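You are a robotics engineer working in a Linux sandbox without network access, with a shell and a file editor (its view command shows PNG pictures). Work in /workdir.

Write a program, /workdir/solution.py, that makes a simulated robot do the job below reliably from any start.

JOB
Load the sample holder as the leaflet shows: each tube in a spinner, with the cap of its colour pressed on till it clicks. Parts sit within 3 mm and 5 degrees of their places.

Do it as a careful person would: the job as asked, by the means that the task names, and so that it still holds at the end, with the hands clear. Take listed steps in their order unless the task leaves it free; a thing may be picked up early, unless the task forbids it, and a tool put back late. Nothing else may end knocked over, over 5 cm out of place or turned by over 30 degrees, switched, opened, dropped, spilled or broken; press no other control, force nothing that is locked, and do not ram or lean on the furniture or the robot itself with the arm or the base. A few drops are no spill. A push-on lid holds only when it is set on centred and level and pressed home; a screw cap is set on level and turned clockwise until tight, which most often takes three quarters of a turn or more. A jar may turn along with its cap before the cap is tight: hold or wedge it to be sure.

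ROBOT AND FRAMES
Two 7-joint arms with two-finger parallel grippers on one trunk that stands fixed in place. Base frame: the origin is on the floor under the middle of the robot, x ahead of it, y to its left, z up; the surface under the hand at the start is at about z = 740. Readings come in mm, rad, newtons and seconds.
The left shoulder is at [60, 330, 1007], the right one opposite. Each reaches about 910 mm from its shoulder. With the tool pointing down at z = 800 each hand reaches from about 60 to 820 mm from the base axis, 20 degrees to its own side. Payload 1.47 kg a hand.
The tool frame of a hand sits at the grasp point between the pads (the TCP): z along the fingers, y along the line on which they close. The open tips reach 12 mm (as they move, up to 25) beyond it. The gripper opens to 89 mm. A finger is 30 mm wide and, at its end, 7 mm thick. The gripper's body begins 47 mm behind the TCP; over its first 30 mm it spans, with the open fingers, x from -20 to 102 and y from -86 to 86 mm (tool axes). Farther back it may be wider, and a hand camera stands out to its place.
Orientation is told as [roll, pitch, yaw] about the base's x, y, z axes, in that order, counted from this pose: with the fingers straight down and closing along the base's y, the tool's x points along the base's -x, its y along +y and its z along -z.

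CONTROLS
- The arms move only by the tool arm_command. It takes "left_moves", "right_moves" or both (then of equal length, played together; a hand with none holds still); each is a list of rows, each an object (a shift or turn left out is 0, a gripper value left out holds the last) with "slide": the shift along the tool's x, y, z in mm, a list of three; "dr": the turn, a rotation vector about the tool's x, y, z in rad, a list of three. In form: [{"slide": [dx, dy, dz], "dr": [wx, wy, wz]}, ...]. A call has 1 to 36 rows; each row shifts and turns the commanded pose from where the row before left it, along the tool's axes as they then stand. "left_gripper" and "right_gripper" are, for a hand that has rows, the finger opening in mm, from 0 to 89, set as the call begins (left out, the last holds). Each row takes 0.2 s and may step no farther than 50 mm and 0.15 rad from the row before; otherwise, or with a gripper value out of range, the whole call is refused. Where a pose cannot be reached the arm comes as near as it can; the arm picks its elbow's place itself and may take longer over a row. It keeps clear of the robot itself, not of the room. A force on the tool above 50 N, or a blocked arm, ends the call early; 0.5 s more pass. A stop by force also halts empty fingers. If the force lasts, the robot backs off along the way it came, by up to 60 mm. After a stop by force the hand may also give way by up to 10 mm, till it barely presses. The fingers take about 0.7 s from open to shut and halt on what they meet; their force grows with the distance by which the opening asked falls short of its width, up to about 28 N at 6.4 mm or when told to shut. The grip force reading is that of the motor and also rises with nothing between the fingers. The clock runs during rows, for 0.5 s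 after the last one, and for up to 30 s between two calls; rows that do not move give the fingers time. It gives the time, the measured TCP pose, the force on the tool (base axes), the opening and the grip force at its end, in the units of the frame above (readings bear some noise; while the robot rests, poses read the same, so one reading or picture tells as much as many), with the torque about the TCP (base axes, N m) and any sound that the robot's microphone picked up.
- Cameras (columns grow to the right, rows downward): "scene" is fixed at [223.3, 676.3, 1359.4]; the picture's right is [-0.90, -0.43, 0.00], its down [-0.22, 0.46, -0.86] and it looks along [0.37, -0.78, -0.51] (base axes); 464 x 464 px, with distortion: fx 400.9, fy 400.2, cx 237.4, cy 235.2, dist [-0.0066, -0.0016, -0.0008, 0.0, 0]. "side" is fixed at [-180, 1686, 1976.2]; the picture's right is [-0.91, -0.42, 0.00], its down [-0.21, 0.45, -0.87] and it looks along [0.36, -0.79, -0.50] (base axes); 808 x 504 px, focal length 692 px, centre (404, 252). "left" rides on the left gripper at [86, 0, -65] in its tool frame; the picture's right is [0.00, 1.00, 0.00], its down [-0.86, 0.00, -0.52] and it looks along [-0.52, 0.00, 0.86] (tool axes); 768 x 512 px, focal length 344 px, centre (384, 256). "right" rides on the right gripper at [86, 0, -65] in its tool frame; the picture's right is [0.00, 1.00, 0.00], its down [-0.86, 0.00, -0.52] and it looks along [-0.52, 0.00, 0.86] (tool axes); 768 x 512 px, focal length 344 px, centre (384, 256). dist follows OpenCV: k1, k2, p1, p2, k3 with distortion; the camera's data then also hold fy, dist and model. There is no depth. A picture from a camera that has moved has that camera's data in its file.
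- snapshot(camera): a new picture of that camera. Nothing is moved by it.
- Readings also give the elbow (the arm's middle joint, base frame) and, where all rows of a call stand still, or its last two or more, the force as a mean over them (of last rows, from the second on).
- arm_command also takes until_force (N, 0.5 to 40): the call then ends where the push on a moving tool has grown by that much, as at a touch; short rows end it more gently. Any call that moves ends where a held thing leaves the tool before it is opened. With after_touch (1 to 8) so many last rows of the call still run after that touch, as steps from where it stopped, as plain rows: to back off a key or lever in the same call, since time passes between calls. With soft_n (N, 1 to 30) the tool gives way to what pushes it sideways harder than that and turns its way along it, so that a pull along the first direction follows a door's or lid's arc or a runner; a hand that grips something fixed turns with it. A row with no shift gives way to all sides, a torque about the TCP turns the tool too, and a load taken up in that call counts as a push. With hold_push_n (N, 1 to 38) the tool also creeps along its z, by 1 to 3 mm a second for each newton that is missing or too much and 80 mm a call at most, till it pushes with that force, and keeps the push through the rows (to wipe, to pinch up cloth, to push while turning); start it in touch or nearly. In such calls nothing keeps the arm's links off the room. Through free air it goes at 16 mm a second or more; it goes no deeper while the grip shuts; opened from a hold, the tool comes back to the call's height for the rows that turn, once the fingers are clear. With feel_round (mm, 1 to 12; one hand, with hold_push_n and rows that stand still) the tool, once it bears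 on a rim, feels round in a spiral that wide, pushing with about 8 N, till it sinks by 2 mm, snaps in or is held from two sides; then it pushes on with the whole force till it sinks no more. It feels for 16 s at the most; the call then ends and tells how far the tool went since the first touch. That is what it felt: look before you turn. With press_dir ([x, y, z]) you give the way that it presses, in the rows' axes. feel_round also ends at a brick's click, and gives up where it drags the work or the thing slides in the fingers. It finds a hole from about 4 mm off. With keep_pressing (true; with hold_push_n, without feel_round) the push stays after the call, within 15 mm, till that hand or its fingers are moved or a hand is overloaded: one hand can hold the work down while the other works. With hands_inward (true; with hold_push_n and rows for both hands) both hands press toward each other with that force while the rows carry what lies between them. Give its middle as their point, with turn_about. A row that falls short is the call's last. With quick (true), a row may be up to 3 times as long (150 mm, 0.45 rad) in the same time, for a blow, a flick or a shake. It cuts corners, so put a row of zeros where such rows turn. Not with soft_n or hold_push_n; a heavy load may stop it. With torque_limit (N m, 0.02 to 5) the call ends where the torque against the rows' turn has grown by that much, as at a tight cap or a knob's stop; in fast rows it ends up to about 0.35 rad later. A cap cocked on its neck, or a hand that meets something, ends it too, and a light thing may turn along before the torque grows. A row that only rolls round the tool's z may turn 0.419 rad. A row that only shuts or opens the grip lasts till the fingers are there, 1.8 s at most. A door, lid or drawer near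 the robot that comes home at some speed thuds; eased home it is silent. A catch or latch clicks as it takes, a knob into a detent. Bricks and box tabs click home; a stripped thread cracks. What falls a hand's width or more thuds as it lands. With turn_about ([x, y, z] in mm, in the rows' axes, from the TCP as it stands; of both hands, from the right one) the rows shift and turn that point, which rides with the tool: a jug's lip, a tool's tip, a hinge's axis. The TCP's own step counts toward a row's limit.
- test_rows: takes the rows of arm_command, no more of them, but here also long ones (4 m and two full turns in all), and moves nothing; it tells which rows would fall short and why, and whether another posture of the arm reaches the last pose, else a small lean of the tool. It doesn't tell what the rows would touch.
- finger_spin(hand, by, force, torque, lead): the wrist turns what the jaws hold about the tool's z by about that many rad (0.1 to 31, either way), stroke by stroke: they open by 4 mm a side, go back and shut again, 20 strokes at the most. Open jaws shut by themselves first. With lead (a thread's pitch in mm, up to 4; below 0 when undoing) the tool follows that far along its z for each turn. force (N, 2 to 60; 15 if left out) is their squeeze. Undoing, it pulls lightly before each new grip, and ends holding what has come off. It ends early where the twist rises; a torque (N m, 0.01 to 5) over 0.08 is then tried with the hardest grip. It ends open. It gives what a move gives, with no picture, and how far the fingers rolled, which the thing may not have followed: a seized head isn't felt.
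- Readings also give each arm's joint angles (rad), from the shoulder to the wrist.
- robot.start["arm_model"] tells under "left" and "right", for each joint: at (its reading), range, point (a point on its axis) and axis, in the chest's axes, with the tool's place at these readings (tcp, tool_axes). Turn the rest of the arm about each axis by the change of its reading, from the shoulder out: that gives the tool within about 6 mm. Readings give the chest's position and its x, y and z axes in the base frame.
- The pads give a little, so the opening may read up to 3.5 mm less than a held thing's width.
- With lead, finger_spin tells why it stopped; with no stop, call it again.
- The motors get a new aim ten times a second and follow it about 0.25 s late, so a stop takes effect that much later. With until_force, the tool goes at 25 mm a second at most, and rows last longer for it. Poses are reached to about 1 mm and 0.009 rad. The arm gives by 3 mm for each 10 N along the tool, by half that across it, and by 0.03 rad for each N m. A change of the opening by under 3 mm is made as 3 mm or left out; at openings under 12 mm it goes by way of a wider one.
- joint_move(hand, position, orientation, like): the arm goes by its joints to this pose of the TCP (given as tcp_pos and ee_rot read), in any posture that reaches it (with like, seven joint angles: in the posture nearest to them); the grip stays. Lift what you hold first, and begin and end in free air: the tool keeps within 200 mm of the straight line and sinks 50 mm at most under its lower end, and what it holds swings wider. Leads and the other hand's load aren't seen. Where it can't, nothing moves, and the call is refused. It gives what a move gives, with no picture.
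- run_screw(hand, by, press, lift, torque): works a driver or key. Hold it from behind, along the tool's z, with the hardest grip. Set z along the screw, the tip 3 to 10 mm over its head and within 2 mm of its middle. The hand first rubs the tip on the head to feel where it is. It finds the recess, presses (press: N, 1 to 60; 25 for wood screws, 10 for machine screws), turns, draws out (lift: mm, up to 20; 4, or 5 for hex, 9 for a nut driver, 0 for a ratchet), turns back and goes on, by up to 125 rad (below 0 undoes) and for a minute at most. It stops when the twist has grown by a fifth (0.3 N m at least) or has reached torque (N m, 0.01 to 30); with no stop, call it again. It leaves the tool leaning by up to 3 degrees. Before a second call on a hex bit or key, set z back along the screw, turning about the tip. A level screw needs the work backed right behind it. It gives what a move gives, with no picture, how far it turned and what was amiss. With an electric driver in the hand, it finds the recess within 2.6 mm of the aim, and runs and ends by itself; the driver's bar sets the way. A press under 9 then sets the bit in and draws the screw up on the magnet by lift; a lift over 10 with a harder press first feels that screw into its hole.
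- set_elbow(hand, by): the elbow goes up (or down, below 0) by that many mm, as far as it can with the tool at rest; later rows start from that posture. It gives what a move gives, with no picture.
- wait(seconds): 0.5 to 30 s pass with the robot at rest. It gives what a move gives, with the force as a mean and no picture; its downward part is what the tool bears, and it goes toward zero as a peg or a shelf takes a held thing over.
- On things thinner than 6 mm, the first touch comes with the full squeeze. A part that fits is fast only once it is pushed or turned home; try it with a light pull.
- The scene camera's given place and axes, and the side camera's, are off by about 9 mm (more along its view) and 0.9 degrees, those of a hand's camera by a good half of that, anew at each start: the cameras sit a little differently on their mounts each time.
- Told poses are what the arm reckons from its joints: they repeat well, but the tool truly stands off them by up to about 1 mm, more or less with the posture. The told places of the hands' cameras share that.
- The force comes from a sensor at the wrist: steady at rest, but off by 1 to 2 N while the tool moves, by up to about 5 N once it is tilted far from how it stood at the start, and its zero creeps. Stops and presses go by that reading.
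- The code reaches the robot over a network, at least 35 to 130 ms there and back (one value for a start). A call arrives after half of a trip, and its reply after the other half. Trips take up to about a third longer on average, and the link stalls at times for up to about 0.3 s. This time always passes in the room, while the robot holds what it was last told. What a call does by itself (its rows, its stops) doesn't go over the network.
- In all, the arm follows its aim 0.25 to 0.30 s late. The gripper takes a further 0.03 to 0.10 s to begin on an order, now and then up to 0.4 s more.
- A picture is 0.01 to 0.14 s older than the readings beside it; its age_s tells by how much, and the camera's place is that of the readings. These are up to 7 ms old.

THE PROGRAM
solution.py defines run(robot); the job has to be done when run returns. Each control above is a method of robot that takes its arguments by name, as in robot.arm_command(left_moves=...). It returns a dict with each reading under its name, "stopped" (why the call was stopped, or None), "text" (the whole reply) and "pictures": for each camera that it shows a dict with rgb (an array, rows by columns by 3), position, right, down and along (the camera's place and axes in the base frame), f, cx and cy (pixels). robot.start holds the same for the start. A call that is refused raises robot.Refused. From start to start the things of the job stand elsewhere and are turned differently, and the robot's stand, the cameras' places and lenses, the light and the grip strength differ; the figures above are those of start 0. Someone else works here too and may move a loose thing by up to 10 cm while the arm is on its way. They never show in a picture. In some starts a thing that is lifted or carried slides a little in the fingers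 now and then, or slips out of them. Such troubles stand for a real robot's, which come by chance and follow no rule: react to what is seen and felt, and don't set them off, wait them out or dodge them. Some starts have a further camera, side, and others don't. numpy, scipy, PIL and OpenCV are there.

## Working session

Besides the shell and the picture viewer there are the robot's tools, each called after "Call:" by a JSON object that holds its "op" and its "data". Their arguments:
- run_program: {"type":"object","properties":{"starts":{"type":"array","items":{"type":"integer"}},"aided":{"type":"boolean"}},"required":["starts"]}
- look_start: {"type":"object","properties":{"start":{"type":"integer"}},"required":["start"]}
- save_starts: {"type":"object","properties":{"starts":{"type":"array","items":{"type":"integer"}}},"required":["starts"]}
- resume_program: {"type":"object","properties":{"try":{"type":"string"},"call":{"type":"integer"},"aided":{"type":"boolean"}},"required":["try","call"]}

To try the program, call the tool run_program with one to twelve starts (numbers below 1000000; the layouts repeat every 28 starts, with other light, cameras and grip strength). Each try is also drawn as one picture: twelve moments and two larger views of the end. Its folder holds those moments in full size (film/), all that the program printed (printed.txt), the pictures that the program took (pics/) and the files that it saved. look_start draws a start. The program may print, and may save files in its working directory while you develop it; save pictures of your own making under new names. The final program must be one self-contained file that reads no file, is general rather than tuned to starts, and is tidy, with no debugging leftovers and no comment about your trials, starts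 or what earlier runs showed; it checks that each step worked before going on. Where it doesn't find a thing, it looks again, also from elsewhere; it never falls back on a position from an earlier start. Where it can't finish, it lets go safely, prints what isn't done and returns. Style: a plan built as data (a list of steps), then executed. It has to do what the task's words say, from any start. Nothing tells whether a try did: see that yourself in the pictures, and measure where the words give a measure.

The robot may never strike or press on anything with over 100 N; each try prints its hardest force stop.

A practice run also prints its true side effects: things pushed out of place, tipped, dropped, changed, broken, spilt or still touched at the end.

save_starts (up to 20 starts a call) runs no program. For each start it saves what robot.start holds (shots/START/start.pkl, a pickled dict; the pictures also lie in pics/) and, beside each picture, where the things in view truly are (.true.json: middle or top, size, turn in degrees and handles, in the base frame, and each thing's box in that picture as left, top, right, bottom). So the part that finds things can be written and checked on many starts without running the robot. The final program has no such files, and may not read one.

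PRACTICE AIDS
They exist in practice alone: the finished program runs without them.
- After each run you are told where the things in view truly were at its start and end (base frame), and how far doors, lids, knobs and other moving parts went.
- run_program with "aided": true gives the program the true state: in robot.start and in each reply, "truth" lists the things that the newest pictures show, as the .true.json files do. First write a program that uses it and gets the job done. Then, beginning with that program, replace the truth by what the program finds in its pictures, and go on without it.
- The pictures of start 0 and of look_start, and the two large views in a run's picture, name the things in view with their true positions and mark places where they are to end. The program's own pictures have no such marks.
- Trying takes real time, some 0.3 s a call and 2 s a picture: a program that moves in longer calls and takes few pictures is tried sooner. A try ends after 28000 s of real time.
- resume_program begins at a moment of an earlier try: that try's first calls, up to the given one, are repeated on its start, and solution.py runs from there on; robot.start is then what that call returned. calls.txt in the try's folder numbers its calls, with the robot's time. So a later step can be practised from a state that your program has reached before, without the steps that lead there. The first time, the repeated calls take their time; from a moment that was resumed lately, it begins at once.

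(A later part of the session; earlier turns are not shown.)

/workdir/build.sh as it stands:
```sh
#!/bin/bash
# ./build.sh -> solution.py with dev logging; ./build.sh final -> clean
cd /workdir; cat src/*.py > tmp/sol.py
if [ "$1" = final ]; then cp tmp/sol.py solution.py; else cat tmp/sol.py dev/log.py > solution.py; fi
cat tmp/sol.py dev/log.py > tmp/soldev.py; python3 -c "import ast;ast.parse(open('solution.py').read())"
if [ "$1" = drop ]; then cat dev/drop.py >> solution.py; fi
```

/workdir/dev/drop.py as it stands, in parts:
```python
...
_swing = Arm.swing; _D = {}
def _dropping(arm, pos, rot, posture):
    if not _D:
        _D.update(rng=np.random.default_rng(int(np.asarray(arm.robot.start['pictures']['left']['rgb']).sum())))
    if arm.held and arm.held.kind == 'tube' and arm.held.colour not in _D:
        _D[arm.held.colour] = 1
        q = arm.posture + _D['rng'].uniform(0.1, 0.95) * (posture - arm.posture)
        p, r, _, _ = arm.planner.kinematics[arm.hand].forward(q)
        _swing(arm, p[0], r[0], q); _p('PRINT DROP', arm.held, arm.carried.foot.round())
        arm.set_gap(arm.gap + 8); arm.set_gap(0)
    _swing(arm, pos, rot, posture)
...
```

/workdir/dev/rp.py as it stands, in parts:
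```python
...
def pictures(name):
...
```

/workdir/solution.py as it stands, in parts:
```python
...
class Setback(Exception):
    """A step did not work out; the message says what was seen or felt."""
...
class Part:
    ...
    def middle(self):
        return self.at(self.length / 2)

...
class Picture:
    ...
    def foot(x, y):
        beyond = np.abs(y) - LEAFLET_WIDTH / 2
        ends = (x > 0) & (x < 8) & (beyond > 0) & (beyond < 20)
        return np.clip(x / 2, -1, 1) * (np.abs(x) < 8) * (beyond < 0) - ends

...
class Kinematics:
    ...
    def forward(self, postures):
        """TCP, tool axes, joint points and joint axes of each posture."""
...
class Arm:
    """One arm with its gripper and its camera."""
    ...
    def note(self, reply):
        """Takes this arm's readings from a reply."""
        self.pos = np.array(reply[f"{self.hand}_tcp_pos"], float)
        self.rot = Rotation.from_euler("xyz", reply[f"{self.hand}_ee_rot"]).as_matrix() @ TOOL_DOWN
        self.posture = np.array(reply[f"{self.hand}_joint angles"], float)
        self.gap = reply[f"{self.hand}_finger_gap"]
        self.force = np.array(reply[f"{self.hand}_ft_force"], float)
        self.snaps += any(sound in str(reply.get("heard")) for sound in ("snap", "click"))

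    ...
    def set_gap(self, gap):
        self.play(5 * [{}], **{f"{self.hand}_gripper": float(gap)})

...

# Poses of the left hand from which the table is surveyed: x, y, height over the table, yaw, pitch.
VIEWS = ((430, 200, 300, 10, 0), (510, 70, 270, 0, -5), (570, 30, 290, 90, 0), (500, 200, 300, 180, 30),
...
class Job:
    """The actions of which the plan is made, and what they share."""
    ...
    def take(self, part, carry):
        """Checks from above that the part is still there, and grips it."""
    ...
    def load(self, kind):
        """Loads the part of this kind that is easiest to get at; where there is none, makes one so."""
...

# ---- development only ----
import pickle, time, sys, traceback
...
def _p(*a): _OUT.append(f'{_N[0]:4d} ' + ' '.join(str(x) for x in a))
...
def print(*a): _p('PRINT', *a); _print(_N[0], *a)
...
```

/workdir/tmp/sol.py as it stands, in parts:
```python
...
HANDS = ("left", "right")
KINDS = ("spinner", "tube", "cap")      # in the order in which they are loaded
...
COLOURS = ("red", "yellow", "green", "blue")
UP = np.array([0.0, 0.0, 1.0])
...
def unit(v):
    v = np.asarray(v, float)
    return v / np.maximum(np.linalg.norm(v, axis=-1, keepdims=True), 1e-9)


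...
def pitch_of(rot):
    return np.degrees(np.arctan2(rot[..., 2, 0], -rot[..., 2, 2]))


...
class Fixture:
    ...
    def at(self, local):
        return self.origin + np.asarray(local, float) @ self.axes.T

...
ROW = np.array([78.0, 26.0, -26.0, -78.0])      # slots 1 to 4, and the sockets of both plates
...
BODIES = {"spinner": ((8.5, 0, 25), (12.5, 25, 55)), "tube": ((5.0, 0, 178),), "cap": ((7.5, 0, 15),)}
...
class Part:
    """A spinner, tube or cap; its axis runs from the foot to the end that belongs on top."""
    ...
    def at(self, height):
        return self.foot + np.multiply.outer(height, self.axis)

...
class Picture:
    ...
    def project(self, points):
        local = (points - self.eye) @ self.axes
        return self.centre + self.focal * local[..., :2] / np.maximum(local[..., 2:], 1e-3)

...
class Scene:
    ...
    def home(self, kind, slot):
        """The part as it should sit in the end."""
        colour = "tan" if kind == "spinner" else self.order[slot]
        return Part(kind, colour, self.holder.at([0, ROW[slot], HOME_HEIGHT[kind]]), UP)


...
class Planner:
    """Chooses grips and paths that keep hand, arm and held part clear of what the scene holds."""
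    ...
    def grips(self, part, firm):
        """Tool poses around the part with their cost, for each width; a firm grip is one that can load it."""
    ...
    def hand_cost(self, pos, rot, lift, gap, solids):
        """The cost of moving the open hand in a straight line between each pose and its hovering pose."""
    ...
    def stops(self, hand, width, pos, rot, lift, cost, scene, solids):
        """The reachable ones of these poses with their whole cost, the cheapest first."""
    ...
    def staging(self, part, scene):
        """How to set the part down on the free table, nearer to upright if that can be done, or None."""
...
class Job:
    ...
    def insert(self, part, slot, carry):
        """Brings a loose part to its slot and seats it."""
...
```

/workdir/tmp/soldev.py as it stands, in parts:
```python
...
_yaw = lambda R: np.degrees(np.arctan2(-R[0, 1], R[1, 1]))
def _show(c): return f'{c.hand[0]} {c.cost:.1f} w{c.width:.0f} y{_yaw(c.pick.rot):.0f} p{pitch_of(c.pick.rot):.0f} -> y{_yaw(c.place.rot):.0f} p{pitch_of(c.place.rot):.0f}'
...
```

```bash
cd /workdir && cat > tmp/slips.py <<'E'
import glob,re,pickle,numpy as np
np.set_printoptions(precision=0,suppress=True,linewidth=200)
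n=0
for f in sorted(glob.glob('runs/0*/log.txt')):
    if 'def _drop' in open(f.replace('log.txt','solution.py')).read() or 'drop' in open(f.replace('log.txt','solution.py')).read().split('development only')[-1]: continue
    n+=1; L=open(f).read().splitlines(); log=None; take=''
    for i,l in enumerate(L):
        if ' TAKE ' in l: take=l
        if 'left the tool' in l:
            log=log or pickle.load(open(f.replace('log.txt','rec.pkl'),'rb'))[1]
            c=int(l.split()[0]); r=log[c-1][2]; h='left' if 'left hand' in l else 'right'
            nxt=next((x for x in L[i:] if 'SURVEY' in x),'')
            print(f.split('/')[1],c,log[c-1][0],'|',take[10:60],'| at',np.array(r[h+'_tcp_pos']),r.get('heard'),'\n      ',nxt[nxt.find('loose'):][:170])
print(n,'runs')
E
python3 tmp/slips.py
```

```text
016_start14 208 joint_move | spinner [403. 139. 767.] t0 l 0.5 w25 y135 p-15 -> | at [470. 111. 954.] thud 
       loose ['rt646,137', 'yt545,115', 'bt697,148', 'gt596,126', 'ts724,-169', 'ts432,20', 'ts474,255', 'ts507,189t91', 'rc457,-131', 'yc534,-93', 'bc460,-285', 'gc588,-208']
024_start115 70 arm_command | green cap [443. -74. 748.] t90 l 2.3 w15 y113 p-15 | at [447.  92. 789.] None 
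       loose ['rt672,262', 'yt568,261', 'bt724,263', 'gt620,262', 'ts730,20', 'ts563,41', 'ts722,-93', 'ts737,-148', 'rc585,-86', 'yc488,-254', 'bc658,-106', 'gc447,120t179']
024_start231 156 arm_command | spinner [704.  44. 768.] t0 l 2.4 w25 y-180 p0 ->  | at [705.  45. 856.] None 
       loose ['rt764,262', 'yt661,254', 'bt816,267', 'gt712,258', 'rc499,85', 'yc445,-29', 'bc573,53', 'gc401,60']
024_start234 305 joint_move | blue cap [402. 105. 748.] t0 l 0.9 w15 y135 p-15 - | at [481.  68. 873.] None 
       loose ['rc491,63', 'yc521,33', 'bc409,182t179', 'gc572,73']
024_start59 108 arm_command | spinner [722. -94. 768.] t0 r 0.2 w25 y45 p-15 ->  | at [722. -96. 860.] None 
       loose ['rt672,262', 'yt568,261', 'bt724,263', 'gt620,262', 'ts730,19', 'ts724,-94', 'ts738,-149', 'rc585,-87', 'yc488,-255', 'bc657,-107', 'gc446,79']
025_start59 129 arm_command | green cap [ 764. -232.  748.] t90 r 10.4 w15 y22 p | at [ 773. -230.  782.] None 
       loose ['rt672,263', 'yt568,261', 'bt724,263', 'gt620,262', 'ts722,-94', 'ts730,19', 'ts738,-149', 'ts563,40', 'rc585,-87', 'yc488,-256', 'bc658,-107', 'gc769,-241t89']
53 runs
```

```bash
cd /workdir && cat > tmp/u1.py <<'E'
import sys; sys.path.insert(0,'/workdir/dev')
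from rp import *
P,sc=pictures('024_start231')
ks=[k for k in P if 157<k<=196]
print(ks, sc.holder.origin)
tiles=[]
for k in ks:
    p=P[k]; u=p.project(np.array([660,45,765.])).astype(int); im=np.zeros((100,100,3),np.uint8)
    pad=cv2.copyMakeBorder(p.rgb.astype(np.uint8),300,300,300,300,cv2.BORDER_CONSTANT)
    u=np.clip(u,-200,[900,700])+300
    im=cv2.resize(gam(pad[u[1]-50:u[1]+50,u[0]-50:u[0]+50],.7),None,fx=3,fy=3,interpolation=cv2.INTER_CUBIC); cv2.circle(im,(150,150),3,(255,0,255),-1)
    tiles.append(im)
cv2.imwrite('tmp/u1.png',np.vstack([np.hstack(tiles[i:i+4]) for i in range(0,16,4)])[...,::-1])
E
python3 tmp/u1.py
```

```text
[163, 165, 167, 169, 171, 173, 175, 177, 181, 183, 185, 187, 189, 191, 193, 195] [644.13  39.52 740.  ]
```

View /workdir/tmp/u1.png

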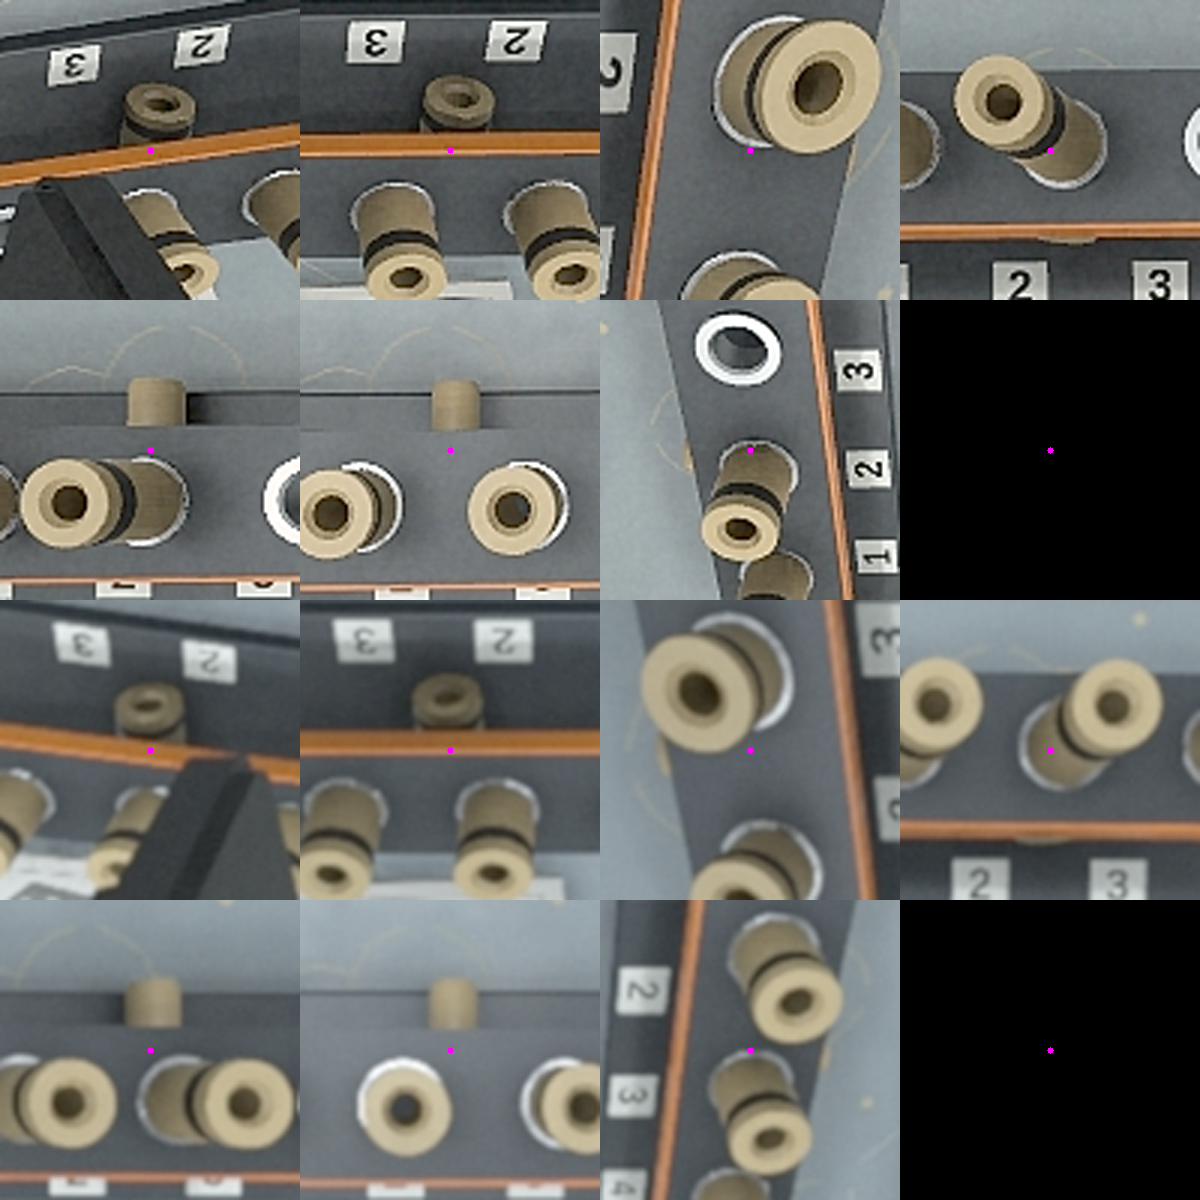

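```bash
cd /workdir && cat > tmp/u2.py <<'E'
import sys,time; sys.path.insert(0,'/workdir/dev')
from rp import *
import os
start=pickle.load(open('/workdir/runs/024_start231/rec.pkl','rb'))[0]
if not os.path.exists('tmp/sc231.pkl'):
    P,sc=pictures('024_start231'); pickle.dump(sc,open('tmp/sc231.pkl','wb'))
sc=pickle.load(open('tmp/sc231.pkl','rb'))
pl=Planner(start)
tubes=[Part('tube',c,sc.rack.at([0,y,12]),UP) for c,y in zip(COLOURS,ROW)]
def test(part,full):
    sc.loaded={('spinner',s):sc.home('spinner',s) for s in range(3)}
    sc.loose=[part]+tubes
    if full:
        sc.loaded={(k,s):sc.home(k,s) for s in range(4) for k in KINDS[:2]}; sc.loose=[part]
    t=time.time(); c=pl.staging(part,sc)
    return (S._show(c)+f' lift {c.pick.lift}' if c else 'NONE')+f' ({time.time()-t:.0f}s)'
def lying(kind,x,y,deg):
    a=np.array([np.cos(np.radians(deg)),np.sin(np.radians(deg)),0]); r=BODIES[kind][-1][0]; L=BODIES[kind][-1][2]
    return Part(kind,'tan' if kind=='spinner' else 'red',np.array([x,y,752+r])-L/2*a,a)
if __name__=='__main__':
  for x,y,d in ((660,45,180),(660,66,180),(660,45,150),(650,45,120),(645,45,90),(665,45,90),(630,45,0),(630,66,30),(625,45,90)):
    print('spinner',x,y,d,test(lying('spinner',x,y,d),False),flush=True)
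  for x,y in ((620,40),(635,40),(645,40),(660,40),(672,40)):
    print('cap',x,y,'up',test(Part('cap','red',np.array([x,y,752.]),UP),True),'| lying',test(lying('cap',x,y,30),True),flush=True)
E
python3 tmp/u2.py
```

```text
spinner 660 45 180 NONE (0s)
spinner 660 66 180 NONE (0s)
spinner 660 45 150 NONE (0s)
spinner 650 45 120 NONE (0s)
spinner 645 45 90 NONE (0s)
spinner 665 45 90 NONE (0s)
spinner 630 45 0 NONE (0s)
spinner 630 66 30 NONE (0s)
spinner 625 45 90 r 14.4 w55 y180 p55 -> y165 p55 lift [-41.04   0.    43.77] (0s)
cap 620 40 up r 5.0 w15 y-180 p55 -> y120 p55 lift [-41.04  -0.    43.77] (1s) | lying l 16.0 w15 y-150 p55 -> y-105 p55 lift [-35.54 -20.52  43.77] (0s)
cap 635 40 up NONE (1s) | lying NONE (0s)
cap 645 40 up NONE (1s) | lying NONE (0s)
cap 660 40 up NONE (1s) | lying NONE (0s)
cap 672 40 up NONE (1s) | lying NONE (0s)
```

```bash
cd /workdir && cat > tmp/u3.py <<'E'
import sys; sys.path.insert(0,'/workdir/tmp')
from u2 import *
Planner.PITCHES=(-45,-35,-25,-15,0,15,25,35,45,55,62,68,74)
def probe(part,full):
    sc.loaded={('spinner',s):sc.home('spinner',s) for s in range(3)}
    sc.loose=[part]+tubes
    if full:
        sc.loaded={(k,s):sc.home(k,s) for s in range(4) for k in KINDS[:2]}; sc.loose=[part]
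    solids=sc.solids(without=[part]); out=[]
    for width,pos,rot,cost in pl.grips(part,False):
        back=-rot[:,:,2]*[1,1,0]
        lift=70*unit(unit(back)+.15*UP)
        c=cost+pl.hand_cost(pos,rot,lift,width+8,solids)
        n0=np.isfinite(c).sum()
        best=[]
        for hand in HANDS:
            st=pl.stops(hand,width,pos,rot,lift,c,sc,solids)
            if st: best.append(f'{hand[0]} {st[0][0]:.1f} p{pitch_of(st[0][1].rot):.0f} y{S._yaw(st[0][1].rot):.0f} n{len(st)}')
        out.append(f'w{width:.0f} free {n0} {best}')
    return ' ; '.join(out)
for x,y,d in ((660,45,180),(660,66,180),(660,45,150),(650,45,120),(645,45,90),(665,45,90),(630,45,0),(630,66,30),(625,45,90)):
    print('spinner',x,y,d,probe(lying('spinner',x,y,d),False),flush=True)
for x,y in ((620,40),(635,40),(645,40),(645,66),(660,40),(672,40)):
    print('cap',x,y,'up',probe(Part('cap','red',np.array([x,y,752.]),UP),True),'| lying',probe(lying('cap',x,y,30),True),flush=True)
E
python3 tmp/u3.py
```

```text
spinner 660 45 180 w25 free 0 [] ; w55 free 0 []
spinner 660 66 180 w25 free 30 ['r 12.9 p55 y180 n1'] ; w55 free 0 []
spinner 660 45 150 w25 free 0 [] ; w55 free 0 []
spinner 650 45 120 w25 free 0 [] ; w55 free 0 []
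spinner 645 45 90 w25 free 0 [] ; w55 free 0 []
spinner 665 45 90 w25 free 0 [] ; w55 free 0 []
spinner 630 45 0 w25 free 0 [] ; w55 free 0 []
spinner 630 66 30 w25 free 0 [] ; w55 free 0 []
spinner 625 45 90 w25 free 0 [] ; w55 free 37 ['l 5.6 p-45 y-0 n14', 'r 5.4 p-45 y-0 n20']
cap 620 40 up w15 free 279 ['l 3.3 p-45 y15 n113', 'r 3.3 p-45 y-15 n112'] | lying w15 free 25 ['l 4.2 p68 y-150 n17'] ; w15 free 0 []
cap 635 40 up w15 free 12 ['l 13.4 p-45 y-0 n2', 'r 13.1 p-45 y-0 n5'] | lying w15 free 0 [] ; w15 free 0 []
cap 645 40 up w15 free 0 [] | lying w15 free 0 [] ; w15 free 0 []
cap 645 66 up w15 free 67 ['r 6.3 p68 y165 n8'] | lying w15 free 0 [] ; w15 free 0 []
cap 660 40 up w15 free 0 [] | lying w15 free 0 [] ; w15 free 0 []
cap 672 40 up w15 free 0 [] | lying w15 free 0 [] ; w15 free 0 []
```

```bash
cd /workdir && cat dev/drop.py; cp dev/drop.py dev/drop_tubes.py; cat > dev/drop.py <<'E'


# practice only: lets each spinner and cap fall once, at the end of the lift or on the way
import random
_DROPS = Counter()
_back_out, _swing, _take = Arm.back_out, Arm.swing, Job.take
def _take2(job, part, carry):
    arm = _take(job, part, carry)
    key = part.kind if part.kind == 'spinner' else str(part)
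    arm.doom = None
    if part.kind != 'tube' and part.foot[2] < 800 and _DROPS[key] < (4 if part.kind == 'spinner' else 1):
        if part.kind == 'cap' or not any(np.linalg.norm(part.middle - p) < 25 for p in _FELL) and any(np.linalg.norm(part.middle - p) < 25 for p in _FIRST):
            _DROPS[key] += 1; _FELL.append(part.middle)
            arm.doom = 'lift' if random.Random(int(part.middle[0]) + _N[0]).random() < 0.6 else 'way'
    return arm
_FELL = []; _FIRST = []
def _fall(arm):
    part, arm.doom = arm.carried, None
    _p('DROP', part, part.middle.round())
    arm.held = None
    arm.set_gap(arm.gap + 6)
    raise Setback(f"the {part} was let fall")
def _back_out2(arm):
    _back_out(arm)
    if arm.held and getattr(arm, 'doom', None) == 'lift': _fall(arm)
def _swing2(arm, pos, rot, posture):
    if arm.held and getattr(arm, 'doom', None) == 'way':
        mid = arm.posture + 0.5 * (posture - arm.posture)
        (p,), (r,), _, _ = arm.planner.kinematics[arm.hand].forward(mid)
        _swing(arm, p, r, mid); _fall(arm)
    _swing(arm, pos, rot, posture)
_read = read_parts
def read_parts(scene, pictures):
    _read(scene, pictures)
    if not _FIRST: _FIRST.extend(p.middle for p in scene.loose)
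Job.take, Arm.back_out, Arm.swing = _take2, _back_out2, _swing2
_plan = build_plan
def build_plan(job):
    return [replace(s, tries=5) if s.title.startswith('load') else s for s in _plan(job)]
E
./build.sh drop; python3 -c "import ast;ast.parse(open('/workdir/solution.py').read())"
```

```text
# ---- development only: lets every tube go once during its carry ----
_swing = Arm.swing; _D = {}
def _dropping(arm, pos, rot, posture):
    if not _D:
        _D.update(rng=np.random.default_rng(int(np.asarray(arm.robot.start['pictures']['left']['rgb']).sum())))
    if arm.held and arm.held.kind == 'tube' and arm.held.colour not in _D:
        _D[arm.held.colour] = 1
        q = arm.posture + _D['rng'].uniform(0.1, 0.95) * (posture - arm.posture)
        p, r, _, _ = arm.planner.kinematics[arm.hand].forward(q)
        _swing(arm, p[0], r[0], q); _p('PRINT DROP', arm.held, arm.carried.foot.round())
        arm.set_gap(arm.gap + 8); arm.set_gap(0)
    _swing(arm, pos, rot, posture)
Arm.swing = _dropping
```

```bash
cd /workdir && python3 - <<'E'
s=open('dev/drop.py').read()
s=s[:s.index('_plan = build_plan')]+'''_plan = build_plan
def build_plan(job):
    return [replace(s, tries=s.tries + 6) for s in _plan(job)]
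_load = Job.load; _MISS = [0]
def _load2(job, kind):
    try: _load(job, kind); _MISS[0] = 0
    except Setback as e:
        _MISS[0] += 'can reach' in str(e)
        if _MISS[0] >= 3: raise RuntimeError('gave up: ' + str(e))
        raise
Job.load = _load2
'''
open('dev/drop.py','w').write(s)
E
./build.sh drop; python3 -c "import ast;ast.parse(open('/workdir/solution.py').read())"; tail -16 solution.py
```

```text
_read = read_parts
def read_parts(scene, pictures):
    _read(scene, pictures)
    if not _FIRST: _FIRST.extend(p.middle for p in scene.loose)
Job.take, Arm.back_out, Arm.swing = _take2, _back_out2, _swing2
_plan = build_plan
def build_plan(job):
    return [replace(s, tries=s.tries + 6) for s in _plan(job)]
_load = Job.load; _MISS = [0]
def _load2(job, kind):
    try: _load(job, kind); _MISS[0] = 0
    except Setback as e:
        _MISS[0] += 'can reach' in str(e)
        if _MISS[0] >= 3: raise RuntimeError('gave up: ' + str(e))
        raise
Job.load = _load2
```

Call:
{"op": "run_program", "data": {"starts": [1,2,4,5,8,11,13]}}

```text
start 1: the program ran to its end; ended at 1838 s after 1206 calls; force stops 0; side effects: none; picture: runs/026_start1/film.png
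truly, at the start (base frame, mm): spinner middle [782.0, -319.0, 767.0], turned 171.0 degrees; spinner middle [625.0, 104.0, 767.0], turned -125.0 degrees; spinner middle [600.0, -289.0, 767.0], turned -136.0 degrees; spinner middle [562.0, -160.0, 767.0], turned -31.0 degrees; red sample tube middle [655.0, 206.0, 841.0], turned -107.0 degrees; yellow sample tube middle [556.0, 236.0, 841.0], turned -107.0 degrees; blue sample tube middle [705.0, 191.0, 841.0], turned -107.0 degrees; green sample tube middle [605.0, 221.0, 841.0], turned -107.0 degrees; red cap middle [509.0, -176.0, 747.0], turned 18.0 degrees; yellow cap middle [536.0, -328.0, 747.0], turned 122.0 degrees; blue cap middle [600.0, -67.0, 747.0], turned -165.0 degrees; green cap middle [618.0, -218.0, 759.0], turned -56.0 degrees; tube holder middle [630.0, 213.0, 766.0], turned -107.0 degrees; spinner board middle [680.0, -213.0, 757.0], turned -87.0 degrees
truly, at the end (base frame, mm): spinner middle [695.0, 16.0, 816.0], turned -166.0 degrees; spinner middle [695.0, 68.0, 816.0], turned -150.0 degrees; spinner middle [695.0, -88.0, 816.0], turned 84.0 degrees; spinner middle [695.0, -36.0, 816.0], turned 139.0 degrees; red sample tube middle [695.0, 68.0, 841.0], turned -122.0 degrees; yellow sample tube middle [694.0, 16.0, 841.0], turned -137.0 degrees; blue sample tube middle [695.0, -36.0, 841.0], turned -137.0 degrees; green sample tube middle [694.0, -88.0, 841.0], turned -122.0 degrees; red cap middle [695.0, 68.0, 927.0], turned 10.0 degrees; yellow cap middle [695.0, 16.0, 927.0], turned 123.0 degrees; blue cap middle [695.0, -35.0, 927.0], turned -176.0 degrees; green cap middle [695.0, -88.0, 927.0], turned 69.0 degrees; thumb nut middle [590.0, 460.0, 767.0], turned -90.0 degrees
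68 load spinner 1 of 4: the spinner was let fall
138 load spinner 1 of 4: the spinner was let fall
207 load spinner 1 of 4: the spinner was let fall
305 load spinner 2 of 4: the spinner was let fall
471 load spinner 4 of 4: the green cap was let fall
733 load cap 1 of 4: the red cap was let fall
830 load cap 2 of 4: the fingers shut to 0 mm, not on the green cap
929 load cap 3 of 4: the yellow cap was let fall
997 load cap 3 of 4: the blue cap was let fall
1206 done: the holder is loaded
calls 1206 cpu 217

start 2: the program ran to its end; ended at 1636 s after 1075 calls; force stops 0; side effects: none; picture: runs/026_start2/film.png
truly, at the start (base frame, mm): spinner middle [582.0, -299.0, 767.0], turned -38.0 degrees; spinner middle [529.0, -97.0, 767.0], turned 81.0 degrees; spinner middle [506.0, 17.0, 767.0], turned 147.0 degrees; spinner middle [564.0, -52.0, 767.0], turned 1.0 degrees; red sample tube middle [642.0, 276.0, 841.0], turned -85.0 degrees; yellow sample tube middle [538.0, 267.0, 841.0], turned -85.0 degrees; blue sample tube middle [693.0, 281.0, 841.0], turned -85.0 degrees; green sample tube middle [590.0, 272.0, 841.0], turned -85.0 degrees; red cap middle [561.0, 81.0, 747.0], turned -106.0 degrees; yellow cap middle [737.0, -29.0, 747.0], turned 144.0 degrees; blue cap middle [497.0, -272.0, 747.0], turned 23.0 degrees; green cap middle [666.0, -249.0, 759.0], turned -80.0 degrees; tube holder middle [616.0, 274.0, 766.0], turned -85.0 degrees; spinner board middle [633.0, -226.0, 757.0], turned -91.0 degrees
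truly, at the end (base frame, mm): spinner middle [645.0, -38.0, 816.0], turned -55.0 degrees; spinner middle [645.0, 14.0, 816.0], turned 10.0 degrees; spinner middle [645.0, 118.0, 816.0], turned 140.0 degrees; spinner middle [644.0, 66.0, 816.0], turned 0.0 degrees; red sample tube middle [645.0, 118.0, 841.0], turned -100.0 degrees; yellow sample tube middle [644.0, 66.0, 841.0], turned 6.0 degrees; blue sample tube middle [645.0, 14.0, 841.0], turned -114.0 degrees; green sample tube middle [645.0, -38.0, 841.0], turned 155.0 degrees; red cap middle [645.0, 119.0, 927.0], turned -81.0 degrees; yellow cap middle [645.0, 66.0, 927.0], turned 131.0 degrees; blue cap middle [645.0, 14.0, 926.0], turned 88.0 degrees; green cap middle [645.0, -38.0, 927.0], turned -64.0 degrees; thumb nut middle [540.0, 510.0, 767.0], turned -90.0 degrees; thumb nut middle [540.0, 570.0, 767.0], turned -90.0 degrees; tube holder middle [616.0, 274.0, 766.0], turned -85.0 degrees
67 load spinner 1 of 4: the spinner was let fall
161 load spinner 2 of 4: the spinner was let fall
230 load spinner 2 of 4: the spinner was let fall
328 load spinner 3 of 4: the spinner was let fall
629 load cap 1 of 4: the blue cap was let fall
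731 load cap 2 of 4: the red cap was let fall
831 load cap 3 of 4: the green cap was let fall
927 load cap 4 of 4: the yellow cap was let fall
1075 done: the holder is loaded
calls 1075 cpu 190

start 4: the program ran to its end; ended at 2051 s after 1297 calls; force stops 0; side effects: none; picture: runs/026_start4/film.png
truly, at the start (base frame, mm): spinner middle [488.0, -148.0, 767.0], turned -107.0 degrees; spinner middle [706.0, 103.0, 767.0], turned -22.0 degrees; spinner middle [698.0, 159.0, 767.0], turned 164.0 degrees; spinner middle [730.0, -17.0, 767.0], turned -82.0 degrees; red sample tube middle [643.0, 270.0, 841.0], turned -123.0 degrees; yellow sample tube middle [556.0, 327.0, 841.0], turned -123.0 degrees; blue sample tube middle [687.0, 241.0, 841.0], turned -123.0 degrees; green sample tube middle [600.0, 298.0, 841.0], turned -123.0 degrees; red cap middle [561.0, -22.0, 747.0], turned -53.0 degrees; yellow cap middle [713.0, 41.0, 747.0], turned -20.0 degrees; blue cap middle [525.0, 23.0, 747.0], turned -60.0 degrees; green cap middle [490.0, 0.0, 747.0], turned -49.0 degrees; spinner board middle [615.0, -180.0, 757.0], turned -90.0 degrees; thumb nut middle [540.0, 570.0, 767.0], turned -90.0 degrees; thumb nut middle [540.0, 510.0, 767.0], turned -90.0 degrees; thumb nut middle [605.0, 570.0, 767.0], turned -90.0 degrees
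truly, at the end (base frame, mm): spinner middle [645.0, 118.0, 816.0], turned -79.0 degrees; spinner middle [645.0, -38.0, 816.0], turned 118.0 degrees; spinner middle [645.0, 67.0, 816.0], turned 59.0 degrees; spinner middle [644.0, 14.0, 816.0], turned 120.0 degrees; red sample tube middle [645.0, 118.0, 841.0], turned -139.0 degrees; yellow sample tube middle [645.0, 66.0, 841.0], turned -34.0 degrees; blue sample tube middle [645.0, 14.0, 841.0], turned -138.0 degrees; green sample tube middle [644.0, -38.0, 841.0], turned 118.0 degrees; red cap middle [645.0, 118.0, 926.0], turned -51.0 degrees; yellow cap middle [645.0, 66.0, 926.0], turned 179.0 degrees; blue cap middle [645.0, 15.0, 927.0], turned 18.0 degrees; green cap middle [644.0, -38.0, 926.0], turned -89.0 degrees; thumb nut middle [540.0, 510.0, 767.0], turned -90.0 degrees; thumb nut middle [540.0, 570.0, 767.0], turned -90.0 degrees; tube holder middle [621.0, 284.0, 766.0], turned -123.0 degrees
66 bring out what the spinners would hem in: the yellow cap was let fall
134 load spinner 1 of 4: the spinner was let fall
233 load spinner 2 of 4: the spinner was let fall
301 load spinner 2 of 4: the spinner was let fall
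371 load spinner 2 of 4: the spinner was let fall
592 load spinner 4 of 4: the spinner is no longer where it was
885 load cap 2 of 4: the green cap was let fall
984 load cap 3 of 4: the blue cap was let fall
1054 load cap 3 of 4: the red cap was let fall
1297 done: the holder is loaded
calls 1297 cpu 229

start 5: the program ran to its end; ended at 799 s after 503 calls; force stops 0; side effects: none; picture: runs/026_start5/film.png
truly, at the start (base frame, mm): spinner middle [457.0, -30.0, 767.0], turned -132.0 degrees; spinner middle [734.0, 157.0, 767.0], turned 124.0 degrees; spinner middle [580.0, 163.0, 767.0], turned -52.0 degrees; spinner middle [473.0, -128.0, 767.0], turned 132.0 degrees; red sample tube middle [776.0, 255.0, 841.0], turned -80.0 degrees; yellow sample tube middle [673.0, 237.0, 841.0], turned -80.0 degrees; blue sample tube middle [827.0, 265.0, 841.0], turned -80.0 degrees; green sample tube middle [724.0, 246.0, 841.0], turned -80.0 degrees; red cap middle [750.0, -109.0, 747.0], turned -143.0 degrees; yellow cap middle [732.0, -216.0, 747.0], turned -8.0 degrees; blue cap middle [567.0, -28.0, 747.0], turned -166.0 degrees; green cap middle [552.0, -181.0, 759.0], turned 64.0 degrees; spinner board middle [615.0, -180.0, 757.0], turned -90.0 degrees; tube holder middle [750.0, 251.0, 766.0], turned -80.0 degrees; thumb nut middle [540.0, 510.0, 767.0], turned -90.0 degrees; thumb nut middle [605.0, 510.0, 767.0], turned -90.0 degrees
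truly, at the end (base frame, mm): spinner middle [645.0, 66.0, 816.0], turned 64.0 degrees; spinner middle [753.0, 174.0, 752.0], turned -163.0 degrees; spinner middle [645.0, 14.0, 816.0], turned 137.0 degrees; spinner middle [645.0, 118.0, 816.0], turned -7.0 degrees; red sample tube middle [776.0, 255.0, 841.0], turned -80.0 degrees; yellow sample tube middle [673.0, 236.0, 841.0], turned -80.0 degrees; blue sample tube middle [827.0, 264.0, 841.0], turned -80.0 degrees; green sample tube middle [724.0, 246.0, 841.0], turned -80.0 degrees; red cap middle [750.0, -109.0, 747.0], turned -143.0 degrees; yellow cap middle [732.0, -216.0, 747.0], turned -8.0 degrees; blue cap middle [567.0, -28.0, 747.0], turned -166.0 degrees; green cap middle [552.0, -181.0, 759.0], turned 64.0 degrees; tube holder middle [750.0, 251.0, 766.0], turned -80.0 degrees; leaflet middle [884.0, -50.0, 873.0], turned -90.0 degrees; pressure gauge middle [685.0, 510.0, 790.0], turned -90.0 degrees; thumb nut middle [605.0, 510.0, 767.0], turned -90.0 degrees
, the leaflet and the parts: there is no clear path for the left arm
503 find the holder, the leaflet and the parts: there is no clear path for the left arm
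503 find the holder, the leaflet and the parts: there is no clear path for the left arm
503 find the holder, the leaflet and the parts: there is no clear path for the left arm
503 find the holder, the leaflet and the parts: there is no clear path for the left arm
503 find the holder, the leaflet and the parts: there is no clear path for the left arm
503 find the holder, the leaflet and the parts: there is no clear path for the left arm
503 find the holder, the leaflet and the parts: there is no clear path for the left arm
503 find the holder, the leaflet and the parts: there is no clear path for the left arm
503 find the holder, the leaflet and the parts: there is no clear path for the left arm
503 find the holder, the leaflet and the parts: there is no clear path for the left arm
503 find the holder, the leaflet and the parts: there is no clear path for the left arm
503 find the holder, the leaflet and the parts: there is no clear path for the left arm
503 find the holder, the leaflet and the parts: there is no clear path for the left arm
503 find the holder, the leaflet and the parts: there is no clear path for the left arm
503 find the holder, the leaflet and the parts: there is no clear path for the left arm
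503 find the holder, the leaflet and the parts: there is no clear path for the left arm
503 find the holder, the leaflet and the parts: there is no clear path for the left arm
503 find the holder, the leaflet and the parts: there is no clear path for the left arm
503 find the holder, the leaflet and the parts: there is no clear path for the left arm
503 find the holder, the leaflet and the parts: there is no clear path for the left arm
503 find the holder, the leaflet and the parts: there is no clear path for the left arm
503 find the holder, the leaflet and the parts: there is no clear path for the left arm
503 draw the hands back: there is no clear path for the left arm
503 draw the hands back: there is no clear path for the left arm
503 draw the hands back: there is no clear path for the left arm
503 not done: find the holder, the leaflet and the parts; load spinner 4 of 4; bring out what the tubes would hem in; load tube 1 of 4; load tube 2 of 4; load tube 3 of 4; load tube 4 of 4; load cap 1 of 4; load cap 2 of 4; load cap 3 of 4; load cap 4 of 4; check the loaded holder
calls 503 cpu 120

start 8: the program ran to its end; ended at 2020 s after 1288 calls; force stops 0; side effects: none; picture: runs/026_start8/film.png
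truly, at the start (base frame, mm): spinner middle [524.0, -41.0, 767.0], turned 140.0 degrees; spinner middle [731.0, 56.0, 767.0], turned 23.0 degrees; spinner middle [595.0, -293.0, 767.0], turned -154.0 degrees; spinner middle [709.0, -308.0, 767.0], turned -100.0 degrees; red sample tube middle [768.0, 237.0, 841.0], turned -104.0 degrees; yellow sample tube middle [667.0, 263.0, 841.0], turned -104.0 degrees; blue sample tube middle [818.0, 224.0, 841.0], turned -104.0 degrees; green sample tube middle [717.0, 250.0, 841.0], turned -104.0 degrees; red cap middle [516.0, 56.0, 747.0], turned 8.0 degrees; yellow cap middle [553.0, -264.0, 759.0], turned 127.0 degrees; blue cap middle [591.0, 48.0, 747.0], turned -70.0 degrees; green cap middle [556.0, 1.0, 747.0], turned 46.0 degrees; thumb nut middle [540.0, 570.0, 767.0], turned -90.0 degrees; thumb nut middle [540.0, 510.0, 767.0], turned -90.0 degrees; thumb nut middle [605.0, 570.0, 767.0], turned -90.0 degrees; thumb nut middle [605.0, 510.0, 767.0], turned -90.0 degrees
truly, at the end (base frame, mm): spinner middle [645.0, 119.0, 816.0], turned -180.0 degrees; spinner middle [645.0, -38.0, 816.0], turned -138.0 degrees; spinner middle [645.0, 14.0, 816.0], turned 30.0 degrees; spinner middle [646.0, 66.0, 816.0], turned -30.0 degrees; red sample tube middle [644.0, 119.0, 841.0], turned -119.0 degrees; yellow sample tube middle [646.0, 66.0, 841.0], turned -120.0 degrees; blue sample tube middle [646.0, 14.0, 841.0], turned -149.0 degrees; green sample tube middle [645.0, -38.0, 841.0], turned -134.0 degrees; red cap middle [644.0, 119.0, 926.0], turned 5.0 degrees; yellow cap middle [645.0, 66.0, 927.0], turned 178.0 degrees; blue cap middle [645.0, 14.0, 927.0], turned 162.0 degrees; green cap middle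 [645.0, -38.0, 926.0], turned -91.0 degrees; thumb nut middle [540.0, 510.0, 767.0], turned -90.0 degrees; thumb nut middle [540.0, 570.0, 767.0], turned -90.0 degrees
67 load spinner 1 of 4: the spinner was let fall
164 load spinner 2 of 4: the spinner was let fall
233 load spinner 2 of 4: the spinner was let fall
304 load spinner 2 of 4: the spinner was let fall
682 load cap 1 of 4: the red cap was let fall
752 load cap 1 of 4: the yellow cap was let fall
852 load cap 2 of 4: the green cap was let fall
954 load cap 3 of 4: the blue cap was let fall
1288 done: the holder is loaded
calls 1288 cpu 213

start 11: the program ran to its end; ended at 1853 s after 1239 calls; force stops 0; side effects: none; picture: runs/026_start11/film.png
truly, at the start (base frame, mm): spinner middle [734.0, 19.0, 767.0], turned -117.0 degrees; spinner middle [521.0, 88.0, 767.0], turned 105.0 degrees; spinner middle [749.0, -146.0, 767.0], turned 160.0 degrees; spinner middle [749.0, 79.0, 767.0], turned 7.0 degrees; red sample tube middle [684.0, 250.0, 841.0], turned -85.0 degrees; yellow sample tube middle [580.0, 241.0, 841.0], turned -85.0 degrees; blue sample tube middle [736.0, 254.0, 841.0], turned -85.0 degrees; green sample tube middle [632.0, 245.0, 841.0], turned -85.0 degrees; red cap middle [541.0, -278.0, 747.0], turned -136.0 degrees; yellow cap middle [713.0, 109.0, 747.0], turned -168.0 degrees; blue cap middle [532.0, 39.0, 747.0], turned 88.0 degrees; green cap middle [578.0, 41.0, 747.0], turned 30.0 degrees; spinner board middle [615.0, -180.0, 757.0], turned -90.0 degrees
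truly, at the end (base frame, mm): spinner middle [645.0, 66.0, 816.0], turned -147.0 degrees; spinner middle [645.0, 118.0, 816.0], turned 117.0 degrees; spinner middle [645.0, 14.0, 816.0], turned 170.0 degrees; spinner middle [645.0, -38.0, 816.0], turned -92.0 degrees; red sample tube middle [645.0, 118.0, 841.0], turned -100.0 degrees; yellow sample tube middle [645.0, 67.0, 841.0], turned 9.0 degrees; blue sample tube middle [645.0, 14.0, 841.0], turned -100.0 degrees; green sample tube middle [644.0, -38.0, 841.0], turned -177.0 degrees; red cap middle [644.0, 118.0, 927.0], turned -139.0 degrees; yellow cap middle [644.0, 67.0, 926.0], turned 135.0 degrees; blue cap middle [645.0, 14.0, 926.0], turned 72.0 degrees; green cap middle [645.0, -38.0, 927.0], turned 27.0 degrees; thumb nut middle [540.0, 510.0, 767.0], turned -90.0 degrees; thumb nut middle [540.0, 570.0, 767.0], turned -90.0 degrees
66 load spinner 1 of 4: the spinner was let fall
161 load spinner 2 of 4: the spinner was let fall
259 load spinner 3 of 4: the spinner was let fall
330 load spinner 3 of 4: the spinner was let fall
452 load spinner 4 of 4: the spinner slipped out of the fingers
663 load cap 1 of 4: the blue cap was let fall
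760 load cap 2 of 4: the red cap was let fall
864 load cap 3 of 4: the green cap was let fall
966 load cap 4 of 4: the yellow cap was let fall
1059 load cap 4 of 4: the yellow cap slipped out of the fingers
1239 done: the holder is loaded
calls 1239 cpu 224

start 13: the program ran to its end; ended at 996 s after 661 calls; force stops 0; side effects: none; picture: runs/026_start13/film.png
truly, at the start (base frame, mm): spinner middle [593.0, -49.0, 767.0], turned 68.0 degrees; spinner middle [591.0, -101.0, 767.0], turned 26.0 degrees; spinner middle [748.0, -386.0, 767.0], turned -72.0 degrees; spinner middle [732.0, -63.0, 767.0], turned 136.0 degrees; red sample tube middle [645.0, 157.0, 841.0], turned -84.0 degrees; yellow sample tube middle [542.0, 146.0, 841.0], turned -84.0 degrees; blue sample tube middle [697.0, 163.0, 841.0], turned -84.0 degrees; green sample tube middle [594.0, 152.0, 841.0], turned -84.0 degrees; red cap middle [599.0, -377.0, 747.0], turned 165.0 degrees; yellow cap middle [737.0, -114.0, 747.0], turned 149.0 degrees; blue cap middle [487.0, -398.0, 747.0], turned -116.0 degrees; green cap middle [743.0, -337.0, 747.0], turned -43.0 degrees; tube holder middle [620.0, 154.0, 766.0], turned -84.0 degrees; spinner board middle [615.0, -280.0, 757.0], turned -90.0 degrees; thumb nut middle [540.0, 410.0, 767.0], turned -90.0 degrees; thumb nut middle [605.0, 410.0, 767.0], turned -90.0 degrees
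truly, at the end (base frame, mm): spinner middle [645.0, -33.0, 816.0], turned 79.0 degrees; spinner middle [618.0, -76.0, 765.0], turned -65.0 degrees; spinner middle [645.0, -86.0, 816.0], turned -166.0 degrees; spinner middle [645.0, 19.0, 816.0], turned 152.0 degrees; red sample tube middle [645.0, 157.0, 841.0], turned -84.0 degrees; yellow sample tube middle [542.0, 146.0, 841.0], turned -84.0 degrees; blue sample tube middle [697.0, 163.0, 841.0], turned -84.0 degrees; green sample tube middle [594.0, 152.0, 841.0], turned -84.0 degrees; red cap middle [599.0, -377.0, 747.0], turned 165.0 degrees; yellow cap middle [737.0, -114.0, 747.0], turned 149.0 degrees; blue cap middle [487.0, -398.0, 747.0], turned -116.0 degrees; green cap middle [728.0, -335.0, 747.0], turned -55.0 degrees; thumb nut middle [540.0, 410.0, 767.0], turned -90.0 degrees; thumb nut middle [540.0, 470.0, 767.0], turned -90.0 degrees; thumb nut middle [605.0, 410.0, 767.0], turned -90.0 degrees; thumb nut middle [605.0, 470.0, 767.0], turned -90.0 degrees
67 load spinner 1 of 4: the spinner was let fall
137 load spinner 1 of 4: the spinner was let fall
207 load spinner 1 of 4: the spinner was let fall
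304 load spinner 2 of 4: the spinner was let fall
378 load spinner 2 of 4: the spinner is not seen as it was set down
551 load spinner 4 of 4: no spinner that the hands can reach is in view
607 load spinner 4 of 4: no spinner that the hands can reach is in view
ing handling of the above exception, another exception occurred:

Traceback (most recent call last):
  File "solution.py", line 1879, in run
    try: _run(_Rec(robot))
         ~~~~^^^^^^^^^^^^^
  File "solution.py", line 1818, in run
    execute(plan, job)
    ~~~~~~~^^^^^^^^^^^
  File "solution.py", line 1809, in execute
    step.action()
    ~~~~~~~~~~~^^
  File "solution.py", line 1930, in _load2
    if _MISS[0] >= 3: raise RuntimeError('gave up: ' + str(e))
                      ^^^^^^^^^^^^^^^^^^^^^^^^^^^^^^^^^^^^^^^^
RuntimeError: gave up: no spinner that the hands can reach is in view

calls 661 cpu 154
```

```bash
cd /workdir; grep -v "no clear path" runs/026_start5/log.txt | tail -32 | cut -c1-250; grep -m3 "no clear path" runs/026_start5/log.txt; echo; grep -E "SURVEY|DROP|PRINT|TAKE" runs/026_start13/log.txt | tail -16 | cut -c1-250
```

```text
 425 STAGE to [445.  75. 753.] t90
 425 TAKE spinner [613. 226. 753.] t90 l 8.5 w25 y62 p-15 -> y77 p-15
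 431   settle [ 0.1  -0.98  0.07] m0.92 
 433   feel 60 4.0N False pos [617.5 235.1 778. ] F [0.2 0.5 0.8] gap 32.8
 436   grip [-0.72 -0.09 -0.08] t89.2 m0.81 
 439   feel 43 4.0N False foot z -21.1 F [0.3 0.4 0.8] gap 24.8
 440   feel 15 4.0N False foot z -36.2 F [0.  0.4 0.5] gap 24.8
 444   settle [-3.88  1.13  0.06] m0.90 
 444 STAGE to [445. -45. 768.] t0
 444 TAKE spinner [441.  75. 753.] t90 l 2.0 w25 y-103 p-35 -> y32 p55
 450   settle [ 0.08  3.04 -0.13] m0.95 
 452   feel 59 4.0N False pos [446.1  97.7 773.7] F [ 0.1 -0.2  0. ] gap 32.8
 455   grip [ 0.69  0.53 -0.28] t89.6 m0.69 
 459   feel 46 4.0N False foot z -34.5 F [-0.1 -0.5  0. ] gap 24.0
 460   feel 15 4.0N True foot z -46.7 F [ 0.6 -0.5  1.1] gap 24.0
 464   settle [-0.36  0.08 -0.01] m0.79 
 464 TAKE spinner [445. -44. 767.] t1 l 0.4 w25 y-180 p-15 -> y-120 p-14
 471   settle [0.3  0.1  0.05] m0.96 
 473   feel 60 4.0N False pos [447.1 -43.7 798.6] F [-0.1  0.2  0.8] gap 33.2
 476   grip [0.67 0.83 0.01] t0.1 m0.89 
 481   held [ 0.   -0.04  0.1 ] dt0.1 t0.6 m0.86 
 481   aim 2 [0.65 0.32 0.  ]
 484   feel 13 4.0N False foot z 15.8 F [0.  0.  0.5] gap 24.5
 485   feel 11 5.0N False foot z 4.9 F [0.3 0.2 0.7] gap 24.5
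 486   feel 10 4.0N True foot z -0.1 F [0.2 0.  1.3] gap 24.5
 491   seated [0.23 0.3  0.41] t1.0 
 491 STAGE to [445.  75. 755.] t75
 491 TAKE spinner [746. 183. 755.] t75 l 20.6 w55 y-169 p25 -> y11 p25
 498   settle [ 0.06 -0.72  0.02] m0.87 
 500   feel 60 4.0N False pos [738.6 180.7 776.5] F [-0.1  0.4  0.3] gap 63.2
 501 PRINT load spinner 4 of 4: the fingers shut to 31 mm, not on the spinner
 503 PRINT not done: find the holder, the leaflet and the parts; load spinner 4 of 4; bring out what the tubes would hem in; load tube 1 of 4; load tube 2 of 4; load tube 3 of 4; load tube 4 of 4; load cap 1 of 4; load cap 2 of 4; load cap 3 of 4; lo
 503 PRINT find the holder, the leaflet and the parts: there is no clear path for the left arm
 503 PRINT find the holder, the leaflet and the parts: there is no clear path for the left arm
 503 PRINT find the holder, the leaflet and the parts: there is no clear path for the left arm

 291 TAKE spinner [ 749. -385.  768.] t0 r 0.3 w25 y-30 p-15 -> y-0 p-15
 303 DROP spinner [ 749. -386.  843.]
 304 PRINT load spinner 2 of 4: the spinner was let fall
 359 SURVEY loaded s0:0.9 loose ['rt645,157', 'yt542,146', 'bt697,163', 'gt593,152', 'ts570,-68t90', 'ts745,-347t90', 'ts618,-76t91', 'rc599,-376', 'yc737,-113', 'bc487,-397', 'gc728,-334']
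 359 TAKE spinner [570. -68. 753.] t90 r 8.7 w55 y165 p0 -> y-165 p0
 378 PRINT load spinner 2 of 4: the spinner is not seen as it was set down
 433 SURVEY loaded s0:1.0 loose ['rt645,157', 'yt542,146', 'bt697,163', 'gt594,152', 'ts468,-68t90', 'ts745,-347t90', 'ts618,-76t91', 'rc600,-376', 'yc737,-113', 'bc487,-397', 'gc728,-334']
 433 TAKE spinner [468. -68. 753.] t90 r 2.0 w25 y106 p-35 -> y-59 p55
 453 TAKE spinner [ 400. -162.  768.] t1 r 0.5 w25 y-165 p-15 -> y120 p-15
 482 TAKE spinner [ 745. -347.  753.] t90 r 9.2 w55 y-15 p-15 -> y-165 p-15
 503 TAKE spinner [445. -74. 753.] t91 r 2.5 w25 y104 p-35 -> y-31 p55
 522 TAKE spinner [444.  46. 768.] t1 r 0.4 w25 y-165 p-15 -> y135 p-14
 551 PRINT load spinner 4 of 4: no spinner that the hands can reach is in view
 607 SURVEY loaded s0:0.9 s1:1.0 s2:1.0 loose ['rt645,157', 'yt542,146', 'bt697,163', 'gt593,152', 'ts618,-76t91', 'rc599,-376', 'yc737,-113', 'bc487,-397', 'gc728,-334']
 607 PRINT load spinner 4 of 4: no spinner that the hands can reach is in view
 661 SURVEY loaded s0:1.0 s1:1.1 s2:1.1 loose ['rt645,157', 'yt542,146', 'bt697,163', 'gt593,152', 'ts618,-76t90', 'rc599,-376', 'yc737,-113', 'bc487,-397', 'gc728,-334']
```

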